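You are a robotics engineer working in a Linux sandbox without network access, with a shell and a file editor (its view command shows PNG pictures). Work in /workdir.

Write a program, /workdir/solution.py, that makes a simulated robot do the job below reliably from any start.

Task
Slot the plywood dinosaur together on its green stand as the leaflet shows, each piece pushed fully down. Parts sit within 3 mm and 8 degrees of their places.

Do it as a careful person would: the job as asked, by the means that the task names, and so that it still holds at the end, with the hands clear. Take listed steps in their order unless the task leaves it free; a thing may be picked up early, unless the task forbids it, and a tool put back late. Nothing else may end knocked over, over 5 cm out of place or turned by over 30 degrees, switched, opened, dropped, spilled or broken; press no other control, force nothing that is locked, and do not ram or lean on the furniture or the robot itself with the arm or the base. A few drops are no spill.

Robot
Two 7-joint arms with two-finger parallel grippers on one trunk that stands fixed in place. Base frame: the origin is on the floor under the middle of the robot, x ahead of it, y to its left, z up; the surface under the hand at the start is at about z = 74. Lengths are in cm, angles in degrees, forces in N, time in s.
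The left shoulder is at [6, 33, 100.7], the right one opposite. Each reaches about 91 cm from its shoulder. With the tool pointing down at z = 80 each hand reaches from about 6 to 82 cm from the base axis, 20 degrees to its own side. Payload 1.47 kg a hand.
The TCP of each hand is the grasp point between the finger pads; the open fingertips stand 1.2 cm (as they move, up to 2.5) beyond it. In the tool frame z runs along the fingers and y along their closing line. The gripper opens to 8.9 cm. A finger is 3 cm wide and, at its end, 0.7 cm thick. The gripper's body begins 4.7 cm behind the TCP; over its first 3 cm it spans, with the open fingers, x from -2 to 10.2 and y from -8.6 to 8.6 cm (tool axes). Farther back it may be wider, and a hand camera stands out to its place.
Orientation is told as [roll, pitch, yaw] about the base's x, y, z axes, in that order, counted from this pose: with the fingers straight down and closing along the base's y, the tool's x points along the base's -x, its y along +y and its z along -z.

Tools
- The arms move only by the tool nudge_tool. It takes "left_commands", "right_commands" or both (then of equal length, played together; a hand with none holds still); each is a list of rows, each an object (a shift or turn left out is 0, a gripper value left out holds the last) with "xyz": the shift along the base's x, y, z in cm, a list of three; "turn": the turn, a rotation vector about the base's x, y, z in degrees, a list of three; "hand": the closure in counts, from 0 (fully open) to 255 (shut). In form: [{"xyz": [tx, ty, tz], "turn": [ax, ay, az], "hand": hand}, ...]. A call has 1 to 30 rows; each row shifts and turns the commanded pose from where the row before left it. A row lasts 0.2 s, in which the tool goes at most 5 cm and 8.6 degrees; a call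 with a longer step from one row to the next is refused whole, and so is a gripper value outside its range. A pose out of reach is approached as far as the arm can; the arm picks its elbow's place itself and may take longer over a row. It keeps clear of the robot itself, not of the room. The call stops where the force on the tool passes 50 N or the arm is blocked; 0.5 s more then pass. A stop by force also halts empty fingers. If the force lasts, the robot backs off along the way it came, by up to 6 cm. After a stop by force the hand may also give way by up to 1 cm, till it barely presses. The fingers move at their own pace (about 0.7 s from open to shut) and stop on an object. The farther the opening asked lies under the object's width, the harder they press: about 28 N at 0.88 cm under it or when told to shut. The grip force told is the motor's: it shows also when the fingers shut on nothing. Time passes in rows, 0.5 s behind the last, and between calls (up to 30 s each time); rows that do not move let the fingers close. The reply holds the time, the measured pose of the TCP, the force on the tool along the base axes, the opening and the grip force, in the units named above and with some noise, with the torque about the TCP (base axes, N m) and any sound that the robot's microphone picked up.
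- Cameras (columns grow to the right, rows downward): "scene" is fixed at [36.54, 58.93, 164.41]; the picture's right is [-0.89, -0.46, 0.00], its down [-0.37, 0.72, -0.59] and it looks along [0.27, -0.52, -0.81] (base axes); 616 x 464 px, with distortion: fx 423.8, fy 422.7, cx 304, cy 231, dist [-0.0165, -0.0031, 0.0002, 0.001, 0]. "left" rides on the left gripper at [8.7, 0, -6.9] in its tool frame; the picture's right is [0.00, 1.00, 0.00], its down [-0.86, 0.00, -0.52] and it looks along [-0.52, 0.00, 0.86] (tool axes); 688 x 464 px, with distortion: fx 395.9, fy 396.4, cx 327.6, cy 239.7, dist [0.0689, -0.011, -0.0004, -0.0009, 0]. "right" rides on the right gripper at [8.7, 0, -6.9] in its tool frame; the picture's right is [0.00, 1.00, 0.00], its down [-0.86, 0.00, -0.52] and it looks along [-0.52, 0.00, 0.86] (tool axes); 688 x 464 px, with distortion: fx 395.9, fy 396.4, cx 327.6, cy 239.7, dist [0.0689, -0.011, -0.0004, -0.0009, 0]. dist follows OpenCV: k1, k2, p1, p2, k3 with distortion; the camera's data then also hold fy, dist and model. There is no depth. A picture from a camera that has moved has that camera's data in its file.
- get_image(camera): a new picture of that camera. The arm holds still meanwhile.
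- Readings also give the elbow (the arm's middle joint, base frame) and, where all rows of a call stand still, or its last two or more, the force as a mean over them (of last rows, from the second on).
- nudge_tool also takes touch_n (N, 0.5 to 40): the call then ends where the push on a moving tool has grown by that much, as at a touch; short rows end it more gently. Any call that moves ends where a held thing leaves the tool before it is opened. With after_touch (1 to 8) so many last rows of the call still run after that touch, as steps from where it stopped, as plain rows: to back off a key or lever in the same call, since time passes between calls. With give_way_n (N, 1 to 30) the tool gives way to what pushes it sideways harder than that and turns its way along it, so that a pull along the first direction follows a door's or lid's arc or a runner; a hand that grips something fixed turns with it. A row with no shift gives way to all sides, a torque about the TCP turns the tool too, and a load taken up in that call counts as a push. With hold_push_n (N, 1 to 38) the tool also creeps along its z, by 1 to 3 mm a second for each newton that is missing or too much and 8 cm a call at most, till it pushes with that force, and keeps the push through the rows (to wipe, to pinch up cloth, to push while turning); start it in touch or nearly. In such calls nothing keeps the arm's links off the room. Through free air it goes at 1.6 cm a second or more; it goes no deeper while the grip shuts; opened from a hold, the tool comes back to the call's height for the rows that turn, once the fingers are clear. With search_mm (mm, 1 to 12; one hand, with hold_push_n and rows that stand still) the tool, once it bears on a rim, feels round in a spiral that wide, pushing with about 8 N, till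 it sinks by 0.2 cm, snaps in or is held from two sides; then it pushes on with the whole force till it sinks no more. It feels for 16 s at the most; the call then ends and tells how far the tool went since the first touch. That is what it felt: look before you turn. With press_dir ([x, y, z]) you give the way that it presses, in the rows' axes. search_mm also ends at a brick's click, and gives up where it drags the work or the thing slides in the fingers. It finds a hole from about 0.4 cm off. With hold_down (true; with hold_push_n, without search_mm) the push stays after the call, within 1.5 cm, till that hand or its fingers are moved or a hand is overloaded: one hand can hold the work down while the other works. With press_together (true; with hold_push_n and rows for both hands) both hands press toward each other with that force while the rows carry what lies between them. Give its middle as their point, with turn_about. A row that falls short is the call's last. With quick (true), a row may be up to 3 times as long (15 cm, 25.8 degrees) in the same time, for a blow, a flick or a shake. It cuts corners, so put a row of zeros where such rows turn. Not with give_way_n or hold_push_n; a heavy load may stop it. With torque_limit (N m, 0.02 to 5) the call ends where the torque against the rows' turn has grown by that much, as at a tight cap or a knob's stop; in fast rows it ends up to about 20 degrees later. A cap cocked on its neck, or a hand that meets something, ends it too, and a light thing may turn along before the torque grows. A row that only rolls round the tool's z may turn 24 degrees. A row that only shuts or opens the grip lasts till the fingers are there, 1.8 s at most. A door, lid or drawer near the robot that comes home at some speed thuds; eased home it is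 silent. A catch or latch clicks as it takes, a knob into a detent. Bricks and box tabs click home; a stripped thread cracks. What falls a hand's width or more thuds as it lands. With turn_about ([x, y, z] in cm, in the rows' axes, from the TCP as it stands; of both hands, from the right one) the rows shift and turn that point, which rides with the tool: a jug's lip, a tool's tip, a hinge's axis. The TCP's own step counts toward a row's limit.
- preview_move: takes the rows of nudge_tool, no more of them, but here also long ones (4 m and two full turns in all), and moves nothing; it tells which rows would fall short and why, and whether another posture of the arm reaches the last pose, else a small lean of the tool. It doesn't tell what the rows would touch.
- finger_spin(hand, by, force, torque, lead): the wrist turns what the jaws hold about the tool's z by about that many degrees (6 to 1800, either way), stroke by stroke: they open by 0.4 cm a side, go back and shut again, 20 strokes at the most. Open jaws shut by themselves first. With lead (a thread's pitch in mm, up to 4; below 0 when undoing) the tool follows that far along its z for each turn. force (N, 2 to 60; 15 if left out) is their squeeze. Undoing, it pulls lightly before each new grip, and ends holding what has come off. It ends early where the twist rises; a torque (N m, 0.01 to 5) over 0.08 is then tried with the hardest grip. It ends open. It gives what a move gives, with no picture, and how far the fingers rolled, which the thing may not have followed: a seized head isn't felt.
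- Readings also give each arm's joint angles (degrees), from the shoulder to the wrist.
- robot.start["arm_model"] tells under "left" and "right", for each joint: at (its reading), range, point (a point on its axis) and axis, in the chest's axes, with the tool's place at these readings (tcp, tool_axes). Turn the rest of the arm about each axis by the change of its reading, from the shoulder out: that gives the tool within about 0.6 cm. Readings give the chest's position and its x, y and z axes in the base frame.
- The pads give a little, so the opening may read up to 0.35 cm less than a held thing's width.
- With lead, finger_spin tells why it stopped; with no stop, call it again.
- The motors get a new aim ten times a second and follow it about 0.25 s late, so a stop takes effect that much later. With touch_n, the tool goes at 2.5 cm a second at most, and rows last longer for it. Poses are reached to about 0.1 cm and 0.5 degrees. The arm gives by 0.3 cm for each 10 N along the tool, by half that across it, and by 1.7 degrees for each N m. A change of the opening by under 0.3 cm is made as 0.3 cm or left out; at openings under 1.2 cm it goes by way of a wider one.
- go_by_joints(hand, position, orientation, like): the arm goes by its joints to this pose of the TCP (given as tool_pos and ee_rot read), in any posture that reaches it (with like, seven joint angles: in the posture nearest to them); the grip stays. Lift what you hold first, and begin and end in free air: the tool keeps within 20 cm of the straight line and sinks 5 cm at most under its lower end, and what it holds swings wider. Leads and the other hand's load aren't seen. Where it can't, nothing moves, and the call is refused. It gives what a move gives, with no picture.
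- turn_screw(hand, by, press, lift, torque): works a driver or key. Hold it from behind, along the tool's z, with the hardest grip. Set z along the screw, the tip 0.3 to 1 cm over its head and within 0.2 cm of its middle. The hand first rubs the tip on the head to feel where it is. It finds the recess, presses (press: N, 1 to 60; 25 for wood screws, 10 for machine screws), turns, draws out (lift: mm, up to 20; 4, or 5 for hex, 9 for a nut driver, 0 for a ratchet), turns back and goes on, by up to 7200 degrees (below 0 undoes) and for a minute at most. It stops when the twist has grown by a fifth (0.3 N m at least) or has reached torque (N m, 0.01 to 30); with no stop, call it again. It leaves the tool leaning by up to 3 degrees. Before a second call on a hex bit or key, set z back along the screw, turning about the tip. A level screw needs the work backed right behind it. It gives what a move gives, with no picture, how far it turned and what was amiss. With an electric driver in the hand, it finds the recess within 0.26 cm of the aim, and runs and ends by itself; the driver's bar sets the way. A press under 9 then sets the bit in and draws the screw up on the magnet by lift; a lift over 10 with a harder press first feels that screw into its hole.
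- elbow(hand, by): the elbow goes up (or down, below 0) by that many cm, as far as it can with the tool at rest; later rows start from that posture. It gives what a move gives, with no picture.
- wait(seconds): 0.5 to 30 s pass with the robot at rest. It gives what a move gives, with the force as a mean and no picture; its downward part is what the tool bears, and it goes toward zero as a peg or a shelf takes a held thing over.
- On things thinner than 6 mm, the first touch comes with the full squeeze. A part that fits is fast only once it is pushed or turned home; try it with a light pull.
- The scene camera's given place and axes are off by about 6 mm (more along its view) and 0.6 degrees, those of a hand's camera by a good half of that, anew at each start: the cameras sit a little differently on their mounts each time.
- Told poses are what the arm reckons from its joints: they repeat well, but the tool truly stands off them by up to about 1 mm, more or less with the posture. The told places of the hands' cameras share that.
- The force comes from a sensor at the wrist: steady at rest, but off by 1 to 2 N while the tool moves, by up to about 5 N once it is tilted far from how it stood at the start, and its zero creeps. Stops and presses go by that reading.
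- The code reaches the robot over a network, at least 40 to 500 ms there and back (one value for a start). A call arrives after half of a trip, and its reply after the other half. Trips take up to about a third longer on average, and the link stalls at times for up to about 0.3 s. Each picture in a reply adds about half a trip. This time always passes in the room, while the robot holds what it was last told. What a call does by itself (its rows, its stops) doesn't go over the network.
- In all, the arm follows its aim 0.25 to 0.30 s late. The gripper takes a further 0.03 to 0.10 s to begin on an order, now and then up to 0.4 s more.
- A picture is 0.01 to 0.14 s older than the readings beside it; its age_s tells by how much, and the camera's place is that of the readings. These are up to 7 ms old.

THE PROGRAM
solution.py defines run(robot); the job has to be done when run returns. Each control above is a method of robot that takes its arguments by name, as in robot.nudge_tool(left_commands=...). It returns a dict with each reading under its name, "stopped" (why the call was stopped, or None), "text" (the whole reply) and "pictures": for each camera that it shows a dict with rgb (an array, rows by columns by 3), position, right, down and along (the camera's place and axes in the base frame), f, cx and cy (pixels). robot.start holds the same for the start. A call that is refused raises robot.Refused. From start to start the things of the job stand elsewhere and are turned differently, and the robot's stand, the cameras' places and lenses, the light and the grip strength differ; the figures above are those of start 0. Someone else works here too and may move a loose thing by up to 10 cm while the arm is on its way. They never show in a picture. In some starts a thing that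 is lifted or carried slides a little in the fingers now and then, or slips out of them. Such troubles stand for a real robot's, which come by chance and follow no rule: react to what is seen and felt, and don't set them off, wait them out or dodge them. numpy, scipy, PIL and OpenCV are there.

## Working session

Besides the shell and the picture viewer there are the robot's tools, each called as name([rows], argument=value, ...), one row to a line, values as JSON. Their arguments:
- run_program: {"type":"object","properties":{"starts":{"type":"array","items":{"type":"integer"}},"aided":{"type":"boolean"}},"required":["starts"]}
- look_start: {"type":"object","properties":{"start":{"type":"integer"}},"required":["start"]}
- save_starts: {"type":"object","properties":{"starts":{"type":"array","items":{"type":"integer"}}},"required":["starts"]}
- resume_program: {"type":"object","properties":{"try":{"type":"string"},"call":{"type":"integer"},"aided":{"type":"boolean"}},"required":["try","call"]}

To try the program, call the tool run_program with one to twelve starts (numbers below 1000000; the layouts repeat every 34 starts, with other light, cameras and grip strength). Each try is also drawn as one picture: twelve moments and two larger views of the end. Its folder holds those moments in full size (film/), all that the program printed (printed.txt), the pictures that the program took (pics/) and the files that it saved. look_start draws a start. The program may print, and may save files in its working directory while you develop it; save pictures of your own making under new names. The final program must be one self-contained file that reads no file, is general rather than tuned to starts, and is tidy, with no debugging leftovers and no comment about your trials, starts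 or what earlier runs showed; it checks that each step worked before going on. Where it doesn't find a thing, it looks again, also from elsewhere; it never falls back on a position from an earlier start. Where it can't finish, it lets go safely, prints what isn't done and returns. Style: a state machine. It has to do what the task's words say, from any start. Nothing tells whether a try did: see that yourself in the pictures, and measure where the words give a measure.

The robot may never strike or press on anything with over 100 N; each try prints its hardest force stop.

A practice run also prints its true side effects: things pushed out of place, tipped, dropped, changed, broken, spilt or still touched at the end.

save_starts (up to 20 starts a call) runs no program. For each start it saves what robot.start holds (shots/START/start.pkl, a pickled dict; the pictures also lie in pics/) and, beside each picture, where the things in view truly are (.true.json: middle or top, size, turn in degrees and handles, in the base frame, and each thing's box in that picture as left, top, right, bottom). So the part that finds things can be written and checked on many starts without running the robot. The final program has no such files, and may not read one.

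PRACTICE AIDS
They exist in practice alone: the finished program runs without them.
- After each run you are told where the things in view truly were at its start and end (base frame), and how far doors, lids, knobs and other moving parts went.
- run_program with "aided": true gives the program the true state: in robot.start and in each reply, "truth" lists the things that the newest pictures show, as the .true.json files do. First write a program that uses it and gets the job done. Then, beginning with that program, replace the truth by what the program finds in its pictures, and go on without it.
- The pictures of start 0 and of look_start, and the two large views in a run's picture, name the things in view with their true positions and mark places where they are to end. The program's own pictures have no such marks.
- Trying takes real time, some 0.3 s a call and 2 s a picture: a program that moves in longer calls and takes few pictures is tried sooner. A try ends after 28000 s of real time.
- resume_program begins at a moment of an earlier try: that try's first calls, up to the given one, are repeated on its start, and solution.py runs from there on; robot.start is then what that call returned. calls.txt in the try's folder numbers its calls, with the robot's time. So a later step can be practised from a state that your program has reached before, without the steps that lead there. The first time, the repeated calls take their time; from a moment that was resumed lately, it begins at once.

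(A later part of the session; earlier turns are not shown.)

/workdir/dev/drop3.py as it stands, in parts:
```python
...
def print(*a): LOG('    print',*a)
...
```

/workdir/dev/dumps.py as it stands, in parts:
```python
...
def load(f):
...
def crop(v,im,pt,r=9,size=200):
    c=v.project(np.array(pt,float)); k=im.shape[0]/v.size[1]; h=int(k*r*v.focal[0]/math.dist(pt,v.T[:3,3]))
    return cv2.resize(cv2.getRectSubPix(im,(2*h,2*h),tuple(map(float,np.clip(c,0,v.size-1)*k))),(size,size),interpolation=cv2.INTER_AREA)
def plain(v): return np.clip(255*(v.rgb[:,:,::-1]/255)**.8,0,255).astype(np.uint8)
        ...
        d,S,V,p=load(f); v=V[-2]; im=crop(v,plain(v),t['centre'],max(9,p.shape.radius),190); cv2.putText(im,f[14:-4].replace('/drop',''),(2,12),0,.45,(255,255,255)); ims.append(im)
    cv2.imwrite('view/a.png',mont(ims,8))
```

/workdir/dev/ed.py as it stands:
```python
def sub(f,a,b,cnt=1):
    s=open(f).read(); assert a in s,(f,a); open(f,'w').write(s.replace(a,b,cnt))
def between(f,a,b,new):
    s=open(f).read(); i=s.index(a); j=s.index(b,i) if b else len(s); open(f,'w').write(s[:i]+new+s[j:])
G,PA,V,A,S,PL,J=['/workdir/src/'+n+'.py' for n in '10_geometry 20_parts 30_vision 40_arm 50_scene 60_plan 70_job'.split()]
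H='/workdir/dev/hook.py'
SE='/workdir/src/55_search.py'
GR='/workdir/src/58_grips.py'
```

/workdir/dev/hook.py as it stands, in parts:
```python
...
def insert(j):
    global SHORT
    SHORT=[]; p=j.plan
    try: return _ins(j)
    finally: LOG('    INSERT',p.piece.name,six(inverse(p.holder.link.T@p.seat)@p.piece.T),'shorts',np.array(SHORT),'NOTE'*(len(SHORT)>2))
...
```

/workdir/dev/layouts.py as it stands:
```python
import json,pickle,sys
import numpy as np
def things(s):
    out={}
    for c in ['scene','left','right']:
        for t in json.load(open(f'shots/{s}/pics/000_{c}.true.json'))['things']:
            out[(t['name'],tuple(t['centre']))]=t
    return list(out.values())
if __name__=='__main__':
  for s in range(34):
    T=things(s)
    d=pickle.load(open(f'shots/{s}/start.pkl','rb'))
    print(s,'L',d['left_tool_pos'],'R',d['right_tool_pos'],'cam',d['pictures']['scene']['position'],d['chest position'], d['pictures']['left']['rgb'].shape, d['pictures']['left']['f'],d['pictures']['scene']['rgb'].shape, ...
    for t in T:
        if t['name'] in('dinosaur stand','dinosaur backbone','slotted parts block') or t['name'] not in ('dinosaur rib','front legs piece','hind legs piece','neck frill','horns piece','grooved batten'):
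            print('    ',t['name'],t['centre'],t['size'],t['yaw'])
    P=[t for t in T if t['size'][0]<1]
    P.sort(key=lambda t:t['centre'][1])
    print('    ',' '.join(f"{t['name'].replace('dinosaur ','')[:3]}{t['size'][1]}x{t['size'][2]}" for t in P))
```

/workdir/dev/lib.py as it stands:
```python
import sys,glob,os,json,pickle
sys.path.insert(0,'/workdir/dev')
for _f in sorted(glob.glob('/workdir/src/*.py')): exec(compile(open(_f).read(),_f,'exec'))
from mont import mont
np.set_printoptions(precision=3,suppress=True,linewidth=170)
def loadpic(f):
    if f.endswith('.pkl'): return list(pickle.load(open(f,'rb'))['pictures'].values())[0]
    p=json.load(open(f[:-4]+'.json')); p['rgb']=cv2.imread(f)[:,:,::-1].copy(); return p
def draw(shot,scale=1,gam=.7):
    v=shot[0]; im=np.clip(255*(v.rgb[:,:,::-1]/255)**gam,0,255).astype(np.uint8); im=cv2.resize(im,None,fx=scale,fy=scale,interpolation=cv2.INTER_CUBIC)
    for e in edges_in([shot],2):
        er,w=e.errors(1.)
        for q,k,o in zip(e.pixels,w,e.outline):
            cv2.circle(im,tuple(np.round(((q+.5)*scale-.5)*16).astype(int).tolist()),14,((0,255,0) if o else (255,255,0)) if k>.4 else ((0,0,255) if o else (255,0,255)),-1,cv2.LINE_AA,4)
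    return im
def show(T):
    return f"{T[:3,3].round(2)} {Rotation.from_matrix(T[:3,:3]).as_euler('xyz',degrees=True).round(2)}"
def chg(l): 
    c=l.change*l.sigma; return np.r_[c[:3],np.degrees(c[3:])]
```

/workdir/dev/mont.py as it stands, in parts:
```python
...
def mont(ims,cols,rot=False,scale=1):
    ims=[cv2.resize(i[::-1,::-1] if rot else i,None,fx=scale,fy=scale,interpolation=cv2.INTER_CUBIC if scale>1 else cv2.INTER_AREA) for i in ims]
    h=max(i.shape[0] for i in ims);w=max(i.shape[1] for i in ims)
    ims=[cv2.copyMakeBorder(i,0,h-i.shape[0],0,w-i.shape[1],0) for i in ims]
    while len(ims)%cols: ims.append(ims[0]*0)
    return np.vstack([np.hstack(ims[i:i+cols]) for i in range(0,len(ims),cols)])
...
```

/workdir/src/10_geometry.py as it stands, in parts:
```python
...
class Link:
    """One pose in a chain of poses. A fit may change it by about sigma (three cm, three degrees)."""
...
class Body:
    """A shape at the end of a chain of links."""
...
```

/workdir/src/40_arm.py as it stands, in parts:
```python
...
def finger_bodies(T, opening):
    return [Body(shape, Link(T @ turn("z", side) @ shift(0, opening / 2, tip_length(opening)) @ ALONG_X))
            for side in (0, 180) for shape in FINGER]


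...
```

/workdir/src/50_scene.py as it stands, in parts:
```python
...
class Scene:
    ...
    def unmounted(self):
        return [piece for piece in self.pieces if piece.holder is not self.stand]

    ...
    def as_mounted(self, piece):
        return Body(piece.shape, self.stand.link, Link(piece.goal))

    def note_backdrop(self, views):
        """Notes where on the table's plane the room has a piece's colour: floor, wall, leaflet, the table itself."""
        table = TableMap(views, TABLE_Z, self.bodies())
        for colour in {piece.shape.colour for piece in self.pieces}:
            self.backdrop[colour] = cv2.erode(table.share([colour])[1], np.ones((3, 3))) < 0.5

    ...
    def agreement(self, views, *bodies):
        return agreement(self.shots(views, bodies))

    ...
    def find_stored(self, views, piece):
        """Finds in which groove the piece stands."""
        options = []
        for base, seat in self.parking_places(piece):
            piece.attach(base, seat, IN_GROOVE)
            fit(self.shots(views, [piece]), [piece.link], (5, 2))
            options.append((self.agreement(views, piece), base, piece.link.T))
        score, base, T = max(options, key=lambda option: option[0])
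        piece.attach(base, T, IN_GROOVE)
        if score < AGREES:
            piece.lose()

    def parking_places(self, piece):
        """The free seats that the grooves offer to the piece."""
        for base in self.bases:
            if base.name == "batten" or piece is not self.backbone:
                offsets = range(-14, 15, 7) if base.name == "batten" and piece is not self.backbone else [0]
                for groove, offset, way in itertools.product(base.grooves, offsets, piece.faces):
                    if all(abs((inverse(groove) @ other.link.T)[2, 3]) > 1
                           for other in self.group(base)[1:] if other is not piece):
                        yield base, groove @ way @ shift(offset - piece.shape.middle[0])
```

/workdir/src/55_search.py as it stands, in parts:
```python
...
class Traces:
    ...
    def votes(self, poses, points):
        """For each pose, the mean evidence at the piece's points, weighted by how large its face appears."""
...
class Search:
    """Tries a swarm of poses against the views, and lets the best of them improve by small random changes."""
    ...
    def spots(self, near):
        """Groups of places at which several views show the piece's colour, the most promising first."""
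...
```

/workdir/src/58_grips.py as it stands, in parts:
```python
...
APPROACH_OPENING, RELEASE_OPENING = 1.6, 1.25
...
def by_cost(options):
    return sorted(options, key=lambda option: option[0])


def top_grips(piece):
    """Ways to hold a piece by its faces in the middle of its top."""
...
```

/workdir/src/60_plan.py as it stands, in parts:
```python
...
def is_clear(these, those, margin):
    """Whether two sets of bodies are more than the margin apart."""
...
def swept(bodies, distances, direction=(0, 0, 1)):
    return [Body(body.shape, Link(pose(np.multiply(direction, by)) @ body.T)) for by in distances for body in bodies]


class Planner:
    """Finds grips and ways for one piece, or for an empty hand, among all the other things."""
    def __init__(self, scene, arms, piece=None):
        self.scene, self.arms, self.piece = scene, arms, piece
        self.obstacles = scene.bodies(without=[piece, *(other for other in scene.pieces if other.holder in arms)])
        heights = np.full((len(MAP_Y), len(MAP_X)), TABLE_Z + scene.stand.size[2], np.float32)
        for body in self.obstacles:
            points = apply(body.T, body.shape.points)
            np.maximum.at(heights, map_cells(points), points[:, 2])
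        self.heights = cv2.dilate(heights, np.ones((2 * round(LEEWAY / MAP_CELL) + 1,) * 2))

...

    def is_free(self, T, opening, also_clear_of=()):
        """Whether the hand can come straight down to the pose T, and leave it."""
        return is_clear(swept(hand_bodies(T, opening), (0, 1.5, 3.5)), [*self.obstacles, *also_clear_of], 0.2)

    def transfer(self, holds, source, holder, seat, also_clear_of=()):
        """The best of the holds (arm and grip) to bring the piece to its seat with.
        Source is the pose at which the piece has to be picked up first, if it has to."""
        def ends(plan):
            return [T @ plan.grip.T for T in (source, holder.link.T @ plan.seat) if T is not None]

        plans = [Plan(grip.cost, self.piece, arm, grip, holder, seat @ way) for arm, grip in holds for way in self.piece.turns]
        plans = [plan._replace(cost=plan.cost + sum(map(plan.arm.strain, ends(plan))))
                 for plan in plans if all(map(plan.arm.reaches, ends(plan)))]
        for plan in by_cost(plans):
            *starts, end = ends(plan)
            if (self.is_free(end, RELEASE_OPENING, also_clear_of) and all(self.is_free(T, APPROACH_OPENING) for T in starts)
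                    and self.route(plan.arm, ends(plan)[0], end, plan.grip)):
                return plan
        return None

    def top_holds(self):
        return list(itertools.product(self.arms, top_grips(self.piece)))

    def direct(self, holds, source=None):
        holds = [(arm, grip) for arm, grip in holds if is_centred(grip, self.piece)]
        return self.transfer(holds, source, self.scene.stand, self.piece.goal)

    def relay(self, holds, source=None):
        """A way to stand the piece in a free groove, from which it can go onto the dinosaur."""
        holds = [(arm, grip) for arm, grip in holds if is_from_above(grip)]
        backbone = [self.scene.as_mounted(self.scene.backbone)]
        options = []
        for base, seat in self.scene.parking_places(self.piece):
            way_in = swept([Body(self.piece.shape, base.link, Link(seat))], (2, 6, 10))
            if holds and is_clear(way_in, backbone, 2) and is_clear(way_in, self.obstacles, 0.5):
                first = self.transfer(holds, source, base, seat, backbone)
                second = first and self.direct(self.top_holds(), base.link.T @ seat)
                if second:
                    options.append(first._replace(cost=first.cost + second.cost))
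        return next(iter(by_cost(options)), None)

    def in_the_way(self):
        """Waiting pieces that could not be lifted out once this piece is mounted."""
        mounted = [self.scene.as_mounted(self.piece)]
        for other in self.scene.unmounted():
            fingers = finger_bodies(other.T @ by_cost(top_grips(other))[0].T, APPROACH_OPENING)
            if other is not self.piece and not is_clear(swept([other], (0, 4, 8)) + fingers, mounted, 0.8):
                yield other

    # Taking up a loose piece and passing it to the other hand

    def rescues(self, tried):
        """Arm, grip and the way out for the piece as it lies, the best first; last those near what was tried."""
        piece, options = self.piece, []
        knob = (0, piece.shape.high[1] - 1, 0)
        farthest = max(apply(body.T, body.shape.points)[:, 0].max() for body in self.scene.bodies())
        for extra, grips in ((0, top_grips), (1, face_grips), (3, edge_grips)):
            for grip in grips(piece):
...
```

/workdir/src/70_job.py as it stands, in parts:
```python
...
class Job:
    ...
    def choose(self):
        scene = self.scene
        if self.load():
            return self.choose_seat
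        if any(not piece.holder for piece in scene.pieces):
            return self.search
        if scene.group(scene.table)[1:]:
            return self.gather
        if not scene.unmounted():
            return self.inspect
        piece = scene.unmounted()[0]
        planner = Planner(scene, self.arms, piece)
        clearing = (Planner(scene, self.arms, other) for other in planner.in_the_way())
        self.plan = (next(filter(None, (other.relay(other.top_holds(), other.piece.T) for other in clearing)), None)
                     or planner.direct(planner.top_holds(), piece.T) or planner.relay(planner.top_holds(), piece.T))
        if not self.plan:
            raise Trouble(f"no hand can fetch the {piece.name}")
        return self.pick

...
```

```bash
cd /workdir && python3 - <<'E'
exec(open('/workdir/dev/ed.py').read())
between(PL,'        backbone = [self.scene.as_mounted','    # Taking up a loose','''        options = []
        for base, seat in self.scene.parking_places(self.piece):
            T = base.link.T @ seat
            way_in = swept([Body(self.piece.shape, Link(T))], (2, 6, 10))
            if holds and is_clear(way_in, self.obstacles, 0.5) and not self.is_under_backbone(T, margin=1.2):
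                first = self.transfer(holds, source, base, seat)
                second = first and self.direct(self.top_holds(), T)
                if second:
                    options.append(first._replace(cost=first.cost + second.cost))
        return next(iter(by_cost(options)), None)

    def is_under_backbone(self, T, margin):
        """Whether the piece, standing at T, could not be lifted out past the mounted backbone."""
        fingers = finger_bodies(T @ by_cost(top_grips(self.piece))[0].T, APPROACH_OPENING)
        way_out = swept([Body(self.piece.shape, Link(T))], (0, 4, 8)) + fingers
        return not is_clear(way_out, [self.scene.as_mounted(self.scene.backbone)], margin)

''')
sub(PL,', also_clear_of=()):',"):",2); sub(PL,'[*self.obstacles, *also_clear_of]','self.obstacles'); sub(PL,', also_clear_of)',')')
between(J,'        piece = scene.unmounted()[0]\n','        if not self.plan:','''        piece, *later = scene.unmounted()
        for other in later * (piece is scene.backbone):
            planner = Planner(scene, self.arms, other)
            self.plan = planner.is_under_backbone(other.T, margin=0.8) and planner.relay(planner.top_holds(), other.T)
            if self.plan:
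                return self.pick
        planner = Planner(scene, self.arms, piece)
        self.plan = planner.direct(planner.top_holds(), piece.T) or planner.relay(planner.top_holds(), piece.T)
''')
E
export OMP_NUM_THREADS=1 OPENBLAS_NUM_THREADS=1; python3 dev/t_plan.py 1 4 13 14 18 19 20 25 29 33 & python3 - <<'E'
import sys; sys.path.insert(0,'dev')
from dumps import *
d,S0,V0,_=load('runs/017_start8/drop_00.pkl'); S0.note_backdrop(V0)
d,S,V,p=load('runs/017_start8/drop_12.pkl'); S.backdrop=S0.backdrop
se=Search(S,V,p)
for pl in se.spots(d['at']): print(pl[0])
S.find_stored(V,p); print(p.middle,S.agreement(V,p),[t.votes(p.T[None],se.points) for t in se.traces])
ims=[crop(v,plain(v),p.middle,8) for v in V]+[crop(v,cv2.resize(np.uint8(np.repeat(110+140*t.evidence[...,None],3,2)),tuple(v.size)),p.middle,8) for v,t in zip(V,se.traces)]
cv2.imwrite('view/a.png',mont(ims,len(V)))
E
wait
```

```text
1 fro:l10 hin:l15 red:l10>BL bac:l10 ora:l10 red:l10 tea:l10 gre:l10 yel:l15 pin:l10 pur:l15 blu:l15 hor:l10 fri:l15 0.1
4 fro:l10 hin:l10 red:l10>BL gre:l10>BL bac:l10 ora:l0 red:l10 tea:l10 gre:l10 yel:l15 pin:l10 pur:l10 blu:l15 hor:l10 fri:l15 0.1
13 fro:l10 hin:l10 red:l10>BL bac:l10 ora:l0 red:l10 tea:l10 gre:l10 yel:l10 pin:l10 pur:l0 blu:l15 hor:l10 fri:l10 0.1
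14 fro:l10 hin:r20 red:l10>BL bac:l10 ora:l10 red:l10 tea:l10 gre:l35 yel:r45 pin:r10 pur:l15 blu:r20 hor:l10 fri:r15>BA fri:l10 0.5
18 fro:l10 hin:r15 red:l10>BL bac:l10 ora:l0 red:l10 tea:l10 gre:l10 yel:r40 pin:r10 pur:l10 blu:r15 hor:l10 fri:l40 0.1
19 fro:l10 hin:r15 red:l10>BL bac:l10 ora:l0 red:l10 tea:l10 gre:l20 yel:r30 pin:r10 pur:l10 blu:r10 hor:l10 fri:r10>BA fri:l10 0.5
[52.  47.  93.6]
[51.  57.  80.4]
[52.  57.  94.8]
[59.  36.  76.8]
[63. 49. 90.]
[67.  57.  94.8]
[50.593 56.822 78.851] 0.16181229773462782 [array([0.01], dtype=float32), array([0.025], dtype=float32), array([0.108], dtype=float32), array([0.063], dtype=float32), array([0.112], dtype=float32), array([-0.168], dtype=float32), array([-0.292], dtype=float32)]
20 fro:l10 hin:l15 gre:l10>BL bac:l10 ora:l0 red:l10 tea:l10 gre:l10 yel:l25 pin:l10 pur:l0 blu:r25 hor:l10 fri:l15 0.1
25 fro:l10 hin:l10 red:l10>BL bac:l25 ora:l0 red:l10 tea:l10 gre:l10 yel:l30 pin:r10 pur:l10 blu:r20 hor:l10 fri:l15 0.1
29 fro:l10 hin:l10 gre:l10>BL bac:l10 ora:l15 red:l10 tea:l10 gre:l10 yel:l20 pin:l10 pur:l20 blu:l20 hor:l15 fri:l15 0.1
33 fro:l10 hin:r15 gre:r10>BL bac:l10 ora:l0 red:l10 tea:l10 gre:r25 yel:r25 pin:r10 pur:l15 blu:r15 hor:l10 fri:r45 0.1
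```

View /workdir/view/a.png

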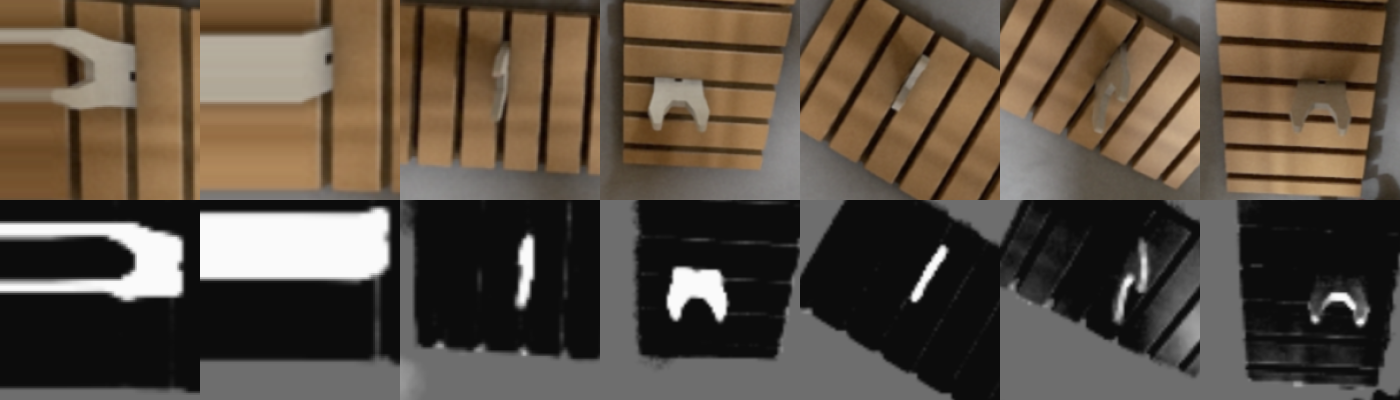

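```bash
cd /workdir && wc -l src/*.py dev/*.py && cat src/00_head.py src/10_geometry.py src/20_parts.py
```

```text
    11 src/00_head.py
   195 src/10_geometry.py
   188 src/20_parts.py
   162 src/30_vision.py
   226 src/40_arm.py
   199 src/50_scene.py
   128 src/55_search.py
    71 src/58_grips.py
   204 src/60_plan.py
   418 src/70_job.py
    36 dev/base.py
    21 dev/cal1.py
    77 dev/cal2.py
    50 dev/cal3.py
    36 dev/chk.py
    12 dev/chk2.py
    16 dev/col2.py
    10 dev/colors.py
    17 dev/drop1.py
    40 dev/drop2.py
    30 dev/drop3.py
    24 dev/dumps.py
     8 dev/ed.py
     9 dev/ev.py
    16 dev/ex1.py
    33 dev/ex2.py
    48 dev/ex3.py
    40 dev/ex4.py
    16 dev/ex5.py
    26 dev/ex6.py
    26 dev/ex7.py
    24 dev/fs.py
   119 dev/hook.py
    24 dev/ins1.py
     5 dev/l2.py
    19 dev/layouts.py
    19 dev/lib.py
    14 dev/mont.py
    16 dev/r2.py
    28 dev/reach.py
    31 dev/rect.py
    17 dev/sum.py
    10 dev/t2.py
    21 dev/t_find.py
    31 dev/t_plan.py
    25 dev/t_rescue.py
    24 dev/t_search.py
  2820 total
"""Slots the plywood dinosaur together on its green stand."""

import itertools
import math
from collections import Counter, namedtuple

import cv2
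import numpy as np
from scipy.spatial.transform import Rotation, Slerp


# ---------------------------------------------------------------- poses (4 x 4, cm and degrees)

def pose(xyz=(0, 0, 0), rot=None):
    T = np.eye(4)
    T[:3, 3] = xyz
    if rot is not None:
        T[:3, :3] = rot
    return T


def poses_at(places, attitudes=Rotation.identity()):
    poses = np.tile(np.eye(4), (len(places), 1, 1))
    poses[:, :3, :3], poses[:, :3, 3] = attitudes.as_matrix(), places
    return poses


def shift(x=0.0, y=0.0, z=0.0):
    return pose((x, y, z))


def turn(axis, degrees):
    c, s = math.cos(math.radians(degrees)), math.sin(math.radians(degrees))
    i, j = {"x": (1, 2), "y": (2, 0), "z": (0, 1)}[axis]
    T = np.eye(4)
    T[i, i], T[i, j], T[j, i], T[j, j] = c, -s, s, c
    return T


def inverse(T):
    return pose(-T[:3, :3].T @ T[:3, 3], T[:3, :3].T)


def apply(T, points):
    return np.asarray(points) @ T[:3, :3].T + T[:3, 3]


def rot_matrix(vector):
    return cv2.Rodrigues(np.asarray(vector, float))[0]


def rot_vector(matrix):
    return Rotation.from_matrix(matrix).as_rotvec()


def gap(A, B):
    """Distance and angle between two poses."""
    angle = np.linalg.norm(rot_vector(A[:3, :3].T @ B[:3, :3]))
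    return np.linalg.norm(A[:3, 3] - B[:3, 3]), math.degrees(angle)


def grid(xs, ys, z):
    """Points in rows and columns."""
    return np.stack(np.broadcast_arrays(xs[None], ys[:, None], float(z)), -1)


def bearing(vector):
    return math.degrees(math.atan2(vector[1], vector[0]))


def wrap(degrees):
    return (degrees + 180) % 360 - 180


# ---------------------------------------------------------------- shapes

class Shape:
    """An outline in x and y (with holes, if more loops follow), drawn out from z0 to z1."""

    CELL = 0.04
    BORDER = 3.0

    def __init__(self, loops, z0, z1, colour, spacing=0.3):
        self.loops = [self._wound(np.array(loop, float), outer=i == 0) for i, loop in enumerate(loops)]
        self.colour = colour
        self.low = np.append(self.loops[0].min(0), z0)
        self.high = np.append(self.loops[0].max(0), z1)
        self.middle = (self.low + self.high) / 2
        self.radius = math.dist(self.low, self.middle)
        self._map_distances()
        self._sample_edges(spacing)

    @staticmethod
    def _wound(loop, outer):
        ahead = np.roll(loop, -1, 0)
        anticlockwise = np.sum(loop[:, 0] * ahead[:, 1] - loop[:, 1] * ahead[:, 0]) > 0
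        return loop if anticlockwise == outer else loop[::-1]

    def _map_distances(self):
        self.corner = self.low[:2] - self.BORDER
        size = np.ceil((self.high[:2] + self.BORDER - self.corner) / self.CELL).astype(int)
        solid = np.zeros(size[::-1], np.uint8)
        cv2.fillPoly(solid, [np.round((loop - self.corner) / self.CELL * 16).astype(np.int32)
                             for loop in self.loops], 1, shift=4)
        outside = cv2.distanceTransform(1 - solid, cv2.DIST_L2, 5)
        inside = cv2.distanceTransform(solid, cv2.DIST_L2, 5)
        self.distances = (outside - inside + solid) * self.CELL
        self.area = solid.sum() * self.CELL ** 2

    def _sample_edges(self, spacing):
        """Points on all edges, with the edge's direction and the normals of its two faces."""
        rows = []
        z0, z1 = self.low[2], self.high[2]
        for loop in self.loops:
            sides = np.roll(loop, -1, 0) - loop
            lengths = np.linalg.norm(sides, axis=1)
            along = sides / lengths[:, None]
            out = along[:, ::-1] * (1, -1)
            for i, corner in enumerate(loop):
                count = int(lengths[i] / spacing + 0.25)
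                for k in range(count):
                    point = corner + sides[i] * (k + 0.5) / count
                    rows += [[*point, z, *along[i], 0, 0, 0, side, *out[i], 0] for z, side in ((z0, -1), (z1, 1))]
                if along[i] @ out[i - 1] < -1e-6:
                    count = max(2, int((z1 - z0) / spacing))
                    rows += [[*corner, z0 + (z1 - z0) * (k + 1) / (count + 1), 0, 0, 1, *out[i - 1], 0, *out[i], 0]
                             for k in range(count)]
        self.points, self.tangents, self.normals_a, self.normals_b = np.split(np.array(rows), 4, axis=1)
        self.sharp = np.sum(self.normals_a * self.normals_b, 1) < 0.6

    def outline_distance(self, points):
        """Distance from the outline in x and y; below zero inside."""
        cell = np.rint((points[..., :2] - self.corner) / self.CELL).astype(int)
        rows, columns = self.distances.shape
        return self.distances[np.clip(cell[..., 1], 0, rows - 1), np.clip(cell[..., 0], 0, columns - 1)]

    def box_distance(self, points):
        return (np.abs(points - self.middle) - (self.high - self.middle)).max(-1)

    def is_near(self, points, margin):
        """Whether any of the points is within the margin (up to BORDER) of the solid."""
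        points = points[self.box_distance(points) < margin]
        return len(points) > 0 and self.outline_distance(points).min() < margin

    def inner_points(self, spacing, margin):
        """A grid of points in the middle plane, at least margin inside the outline."""
        half = np.floor((self.high - self.middle)[:2] / spacing)
        points = grid(*(np.arange(-n, n + 1) * spacing for n in half), 0).reshape(-1, 3) + self.middle
        return points[self.outline_distance(points) < -margin]

    def cuts(self, points, eye, margin):
        """How far from the eye (0) to each point (1) the line of sight meets the solid, grown by margin;
        infinite where it doesn't."""
        ray = points - eye
        ray[np.abs(ray) < 1e-9] = 1e-9
        a, b = (self.low - margin - eye) / ray, (self.high + margin - eye) / ray
        enter = np.maximum(np.minimum(a, b).max(1), 0)
        leave = np.minimum(np.maximum(a, b).min(1), 1)
        near = enter < leave
        steps = enter[near, None] + (leave - enter)[near, None] * np.linspace(0, 1, 20)
        inside = self.outline_distance(eye + steps[..., None] * ray[near, None]) < margin
        shares = np.full(len(points), np.inf)
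        shares[near] = np.where(inside, steps, np.inf).min(1)
        return shares

    def hides(self, points, eye, margin):
        return np.isfinite(self.cuts(points, eye, margin))


class Link:
    """One pose in a chain of poses. A fit may change it by about sigma (three cm, three degrees)."""

    def __init__(self, T, sigma=(0,) * 6):
        self.reset(T, sigma)

    def reset(self, T, sigma):
        self.base = self.T = T
        self.sigma = np.array(sigma, float) * ((1,) * 3 + (math.radians(1),) * 3)
        self.change = np.zeros(6)

    def step(self, step):
        self.change = self.change + step
        by = self.change * self.sigma
        self.T = self.base @ pose(by[:3], rot_matrix(by[3:]))


def chained(chain):
    T = np.eye(4)
    for link in chain:
        T = T @ link.T
    return T


class Body:
    """A shape at the end of a chain of links."""

    def __init__(self, shape, *chain):
        self.shape, self.chain = shape, chain

    @property
    def T(self):
        return chained(self.chain)

    @property
    def middle(self):
        return apply(self.T, self.shape.middle)


def arc(centre, radii, start, end, count):
    angles = np.radians(np.linspace(start, end, count))
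    return list(np.stack([np.cos(angles), np.sin(angles)], 1) * radii + centre)


def mirrored(half):
    return [(x, y) for x, y in half] + [(-x, y) for x, y in half[::-1] if x > 1e-6]


# ---------------------------------------------------------------- the kit
# A piece's own frame has x across it, y up from its lowest edge and z through the ply.
# The stand's frame has x toward the tail and z up from the table.

PLY = 0.6
SLOT = 0.31
CHAMFER = 0.15
UPRIGHT = turn("x", 90)
CROSSWISE = turn("z", 90) @ UPRIGHT
FLIP = turn("y", 180)

# Hue (degrees), its tolerance, and the least and the most saturation.
COLOURS = {
    "wood": (33, 7, 0.36, 0.68), "stand": (105, 17, 0.42, 0.8), "grey": (0, 360, -1, 0.2),
    "red": (0, 7, 0.6, 1), "orange": (20, 6, 0.75, 1), "yellow": (44, 6, 0.7, 1),
    "green": (120, 16, 0.42, 1), "teal": (172, 18, 0.4, 1), "blue": (220, 14, 0.35, 1),
    "purple": (277, 22, 0.35, 1), "pink": (341, 10, 0.45, 0.85), "brown": (21, 6, 0.45, 0.84),
    "white": (0, 360, -1, 0.38),
}

# The backbone's twelve slots from the head to the tail, and the height of each one's end.
STATIONS = ["horns", "frill", "red rib", "front legs", "orange rib", "yellow rib", "green rib", "teal rib",
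            "hind legs", "blue rib", "purple rib", "pink rib"]
STATION_X = dict(zip(STATIONS, 2.8 * (np.arange(12) - 5.5)))
STATION_SEAT = dict(zip(STATIONS, (2.54, 3.16, 3.94, 4.46, 5.17, 5.69, 5.52, 5.36, 4.56, 3.76, 2.4, 1.3)))
BACKBONE_ON_STAND = shift(0.4, 0, 9.24)
GROOVES = 3.5 * (np.arange(6) - 2.5)
GROOVE_FLOOR = 0.8

LEAFLET = ["front legs", "hind legs", "backbone", "orange rib", "red rib", "teal rib", "green rib", "yellow rib",
           "pink rib", "purple rib", "blue rib", "horns", "frill"]

# Height, end of the slot, and the outer and inner ellipse (half width, half height, height of the middle).
RIBS = {
    "red": (9.6, 4.98, (4.0, 5.24, 2.75), (2.6, 2.77, 0.73)),
    "orange": (10.96, 6.19, (5.0, 5.95, 3.4), (3.62, 3.79, 0.88)),
    "yellow": (11.81, 6.96, (5.7, 6.35, 3.84), (4.3, 4.44, 1.03)),
    "green": (11.35, 6.58, (5.4, 6.12, 3.63), (4.0, 4.04, 1.02)),
    "teal": (10.42, 5.71, (4.7, 5.68, 3.13), (3.33, 3.39, 0.8)),
    "blue": (8.71, 4.19, (3.5, 4.78, 2.31), (2.15, 2.23, 0.46)),
    "purple": (7.72, 3.4, (2.8, 4.25, 1.87), (1.43, 1.52, 0.39)),
    "pink": (6.64, 2.69, (2.2, 3.55, 1.48), (0.82, 1.08, 0.23)),
}


def upright(T):
    """The pose of a piece at T, without its lean."""
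    return shift(*T[:3, 3]) @ turn("z", bearing(T[:, 0])) @ UPRIGHT


def slot_side(seat, mouth):
    """Half of a slot on a piece's middle line, from its end to its mouth."""
    return [(0, seat), (SLOT, seat), (SLOT, mouth + math.copysign(CHAMFER, seat - mouth)), (SLOT + CHAMFER, mouth)]


def rib_outline(height, seat, outer, inner):
    def flank(ellipse, top_x):
        a, b, middle = ellipse
        return arc((0, middle), (a, b), -math.degrees(math.asin(middle / b)),
                   math.degrees(math.acos(top_x / a)), int(3 + 2.5 * b))
    arch = flank(inner, SLOT + CHAMFER)
    knob = arc((0, height - 0.7), (0.7, 0.7), 17, 90, 4)
    return mirrored(slot_side(seat, arch[-1][1]) + arch[-2::-1] + flank(outer, 1.08) + knob)


def legs_outline(height, foot, shoulder):
    leg = [(-1.9, 9.4), (-1.2, 6.9), (-1, 3.2), (-1, CHAMFER), (CHAMFER - 1, 0), (1 - CHAMFER, 0), (1, CHAMFER),
           (1, 3.2), (1.4, 7.07)]
    belly = [(0, 9.1), (foot / 2 - 0.95, 9.18)]
    return mirrored(belly + [(foot + x, y) for x, y in leg] + shoulder + slot_side(height - 1.8, height)[::-1])


def frill_outline():
    half = slot_side(2.0, 0) + arc((0, 3.43), (4.03, 4.25), -54, -22, 3)
    for angle, lobe in zip((0, 30, 60), arc((0, 3.43), (4.06, 4.25), 0, 60, 3)):
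        half += arc(lobe, (0.83, 0.83), angle - 100, angle + 100, 8)
    return mirrored(half + arc((0, 7.68), (0.83, 0.83), -10, 90, 4))


def horns_outline():
    return mirrored(slot_side(1.8, 0) + [(1.7, 0), (2, 0.3), (2, 3.8), (2.3, 6), (1.92, 7.82), (1.7, 8.1), (1.46, 8.1),
                                         (1.31, 7.82), (1.13, 6.2), (0.55, 4.8), (0, 4.8)])


def backbone_outline():
    back = [(-21.47, 0.6), (-21.27, 1.3), (-20.1, 2.76), (-20.1, 4.57), (-18.74, 3.59), (-16.04, 4.66), (-12.72, 5.21),
            (-9.24, 6.37), (-4.24, 7.55), (-1.63, 8.06), (6.11, 7.53), (9.82, 5.88), (13.26, 3.89), (16.24, 2.43),
            (20.05, 0.56)]
    belly = [(-21.47, 0.4), (-21, 0), (-17.05, 0), (-14.54, 0.49), (-11.74, 1.34), (-7.04, 2.41), (-1.56, 3.26),
             (5.26, 3), (9.54, 1.86), (13.04, 0.5), (15.8, 0), (20.05, 0)]

    def slotted(line, names, inward):
        points = [p for p in line if all(abs(p[0] - STATION_X[name]) > 0.55 for name in names)]
        for name in names:
            x, seat = STATION_X[name], STATION_SEAT[name]
            xs = x + np.array([-SLOT - CHAMFER, -SLOT, SLOT, SLOT + CHAMFER])
            mouth = list(zip(xs, np.interp(xs, *zip(*line)) + inward * CHAMFER * np.array([0, 1, 1, 0])))
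            at = sum(p[0] < x for p in points)
            points[at:at] = mouth[:2] + [(x - SLOT, seat), (x + SLOT, seat)] + mouth[2:]
        return points

    legs = [name for name in STATIONS if name.endswith("legs")]
    return slotted(back, [name for name in STATIONS if name not in legs], -1) + slotted(belly, legs, 1)[::-1]


def stand_shape():
    corners = [(13.8, 5.3), (-13.8, 5.3), (-13.8, -5.3), (13.8, -5.3)]
    outline = [p for i, corner in enumerate(corners) for p in arc(corner, (2.2, 2.2), 90 * i, 90 * i + 90, 7)]
    return Shape([outline], 0, 2.6, "stand")


def grooved_shape(width, length, grooves):
    top = [(x + side * 0.375, z) for x in grooves
           for side, z in ((-1, 2.2), (-1, GROOVE_FLOOR), (1, GROOVE_FLOOR), (1, 2.2))]
    outline = [(-width / 2, 0), (-width / 2, 2.2)] + top + [(width / 2, 2.2), (width / 2, 0)]
    return Shape([outline], -length / 2, length / 2, "wood", 0.5)


class Base(Body):
    """What pieces stand in: the stand, a slotted block or the grooved batten."""

    def __init__(self, name, shape, attitude, size, grooves=()):
        self.name, self.size, self.grooves = name, size, grooves
        self.link = Link(np.eye(4))
        self.found = False
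        super().__init__(shape, self.link, Link(attitude))

    def put(self, x, y, z, yaw, doubt):
        self.link.reset(shift(x, y, z) @ turn("z", yaw), (doubt, doubt, 0.05, 0.05, 0.05, 4 * doubt))

    @property
    def place(self):
        return self.link.T[0, 3], self.link.T[1, 3], bearing(self.link.T[:, 0])


class Piece(Body):
    """A plywood piece. Goal is its pose on the stand; it meets its slot `stroke` above that."""

    def __init__(self, name, outline, colour, goal, stroke, bite):
        super().__init__(Shape([outline], -PLY / 2, PLY / 2, colour))
        self.name, self.goal, self.stroke, self.bite = name, goal, stroke, bite
        self.turns, self.faces = [np.eye(4)], [np.eye(4)]
        (self.faces if name == "backbone" else self.turns).append(FLIP)
        self.holder = self.link = self.last_seen = None

    def attach(self, holder, T, sigma):
        """From now on the piece goes with the holder, at about the pose T in the holder's frame."""
        self.holder, self.link = holder, Link(T, sigma)
        self.chain = (holder.link, self.link)

    def lose(self):
        self.holder, self.last_seen = None, self.middle


def make_bases():
    block = grooved_shape(21.5, 13, GROOVES)
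    grooves = [shift(x, 0, GROOVE_FLOOR) @ CROSSWISE for x in GROOVES]
    return [Base("stand", stand_shape(), np.eye(4), (32, 15, 2.6)),
            Base("batten", grooved_shape(5, 42, [0]), CROSSWISE, (42, 5, 2.2), [shift(z=GROOVE_FLOOR) @ UPRIGHT]),
            Base("block", block, UPRIGHT, (21.5, 13, 2.2), grooves),
            Base("block", block, UPRIGHT, (21.5, 13, 2.2), grooves)]


def make_pieces():
    def crossing(name, outline, colour, seat, stroke, bite):
        goal = BACKBONE_ON_STAND @ shift(STATION_X[name], 0, STATION_SEAT[name] - seat) @ CROSSWISE
        return Piece(name, outline, colour, goal, stroke, bite)

    front = legs_outline(14.7, 3.3, [(3.93, 12.1), (3.48, 13), (3.1, 13.7), (2.56, 14.2), (2.02, 14.55), (1.3, 14.7)])
    hind = legs_outline(14.8, 4.4, [(5.03, 12.3), (4.56, 13.1), (4.08, 13.8), (3.42, 14.3), (2.78, 14.65), (2.2, 14.8)])
    pieces = [crossing("front legs", front, "wood", 12.9, 1.8, 3.5),
              crossing("hind legs", hind, "wood", 13.0, 1.8, 3.5),
              Piece("backbone", backbone_outline(), "wood", BACKBONE_ON_STAND @ UPRIGHT, 4.0, 3.5),
              crossing("horns", horns_outline(), "white", 1.8, 4.2, 3.0),
              crossing("frill", frill_outline(), "brown", 2.0, 4.3, 3.0)]
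    pieces += [crossing(f"{colour} rib", rib_outline(*rib), colour, rib[1], 4.2, 2.2) for colour, rib in RIBS.items()]
    return sorted(pieces, key=lambda piece: LEAFLET.index(piece.name))
```

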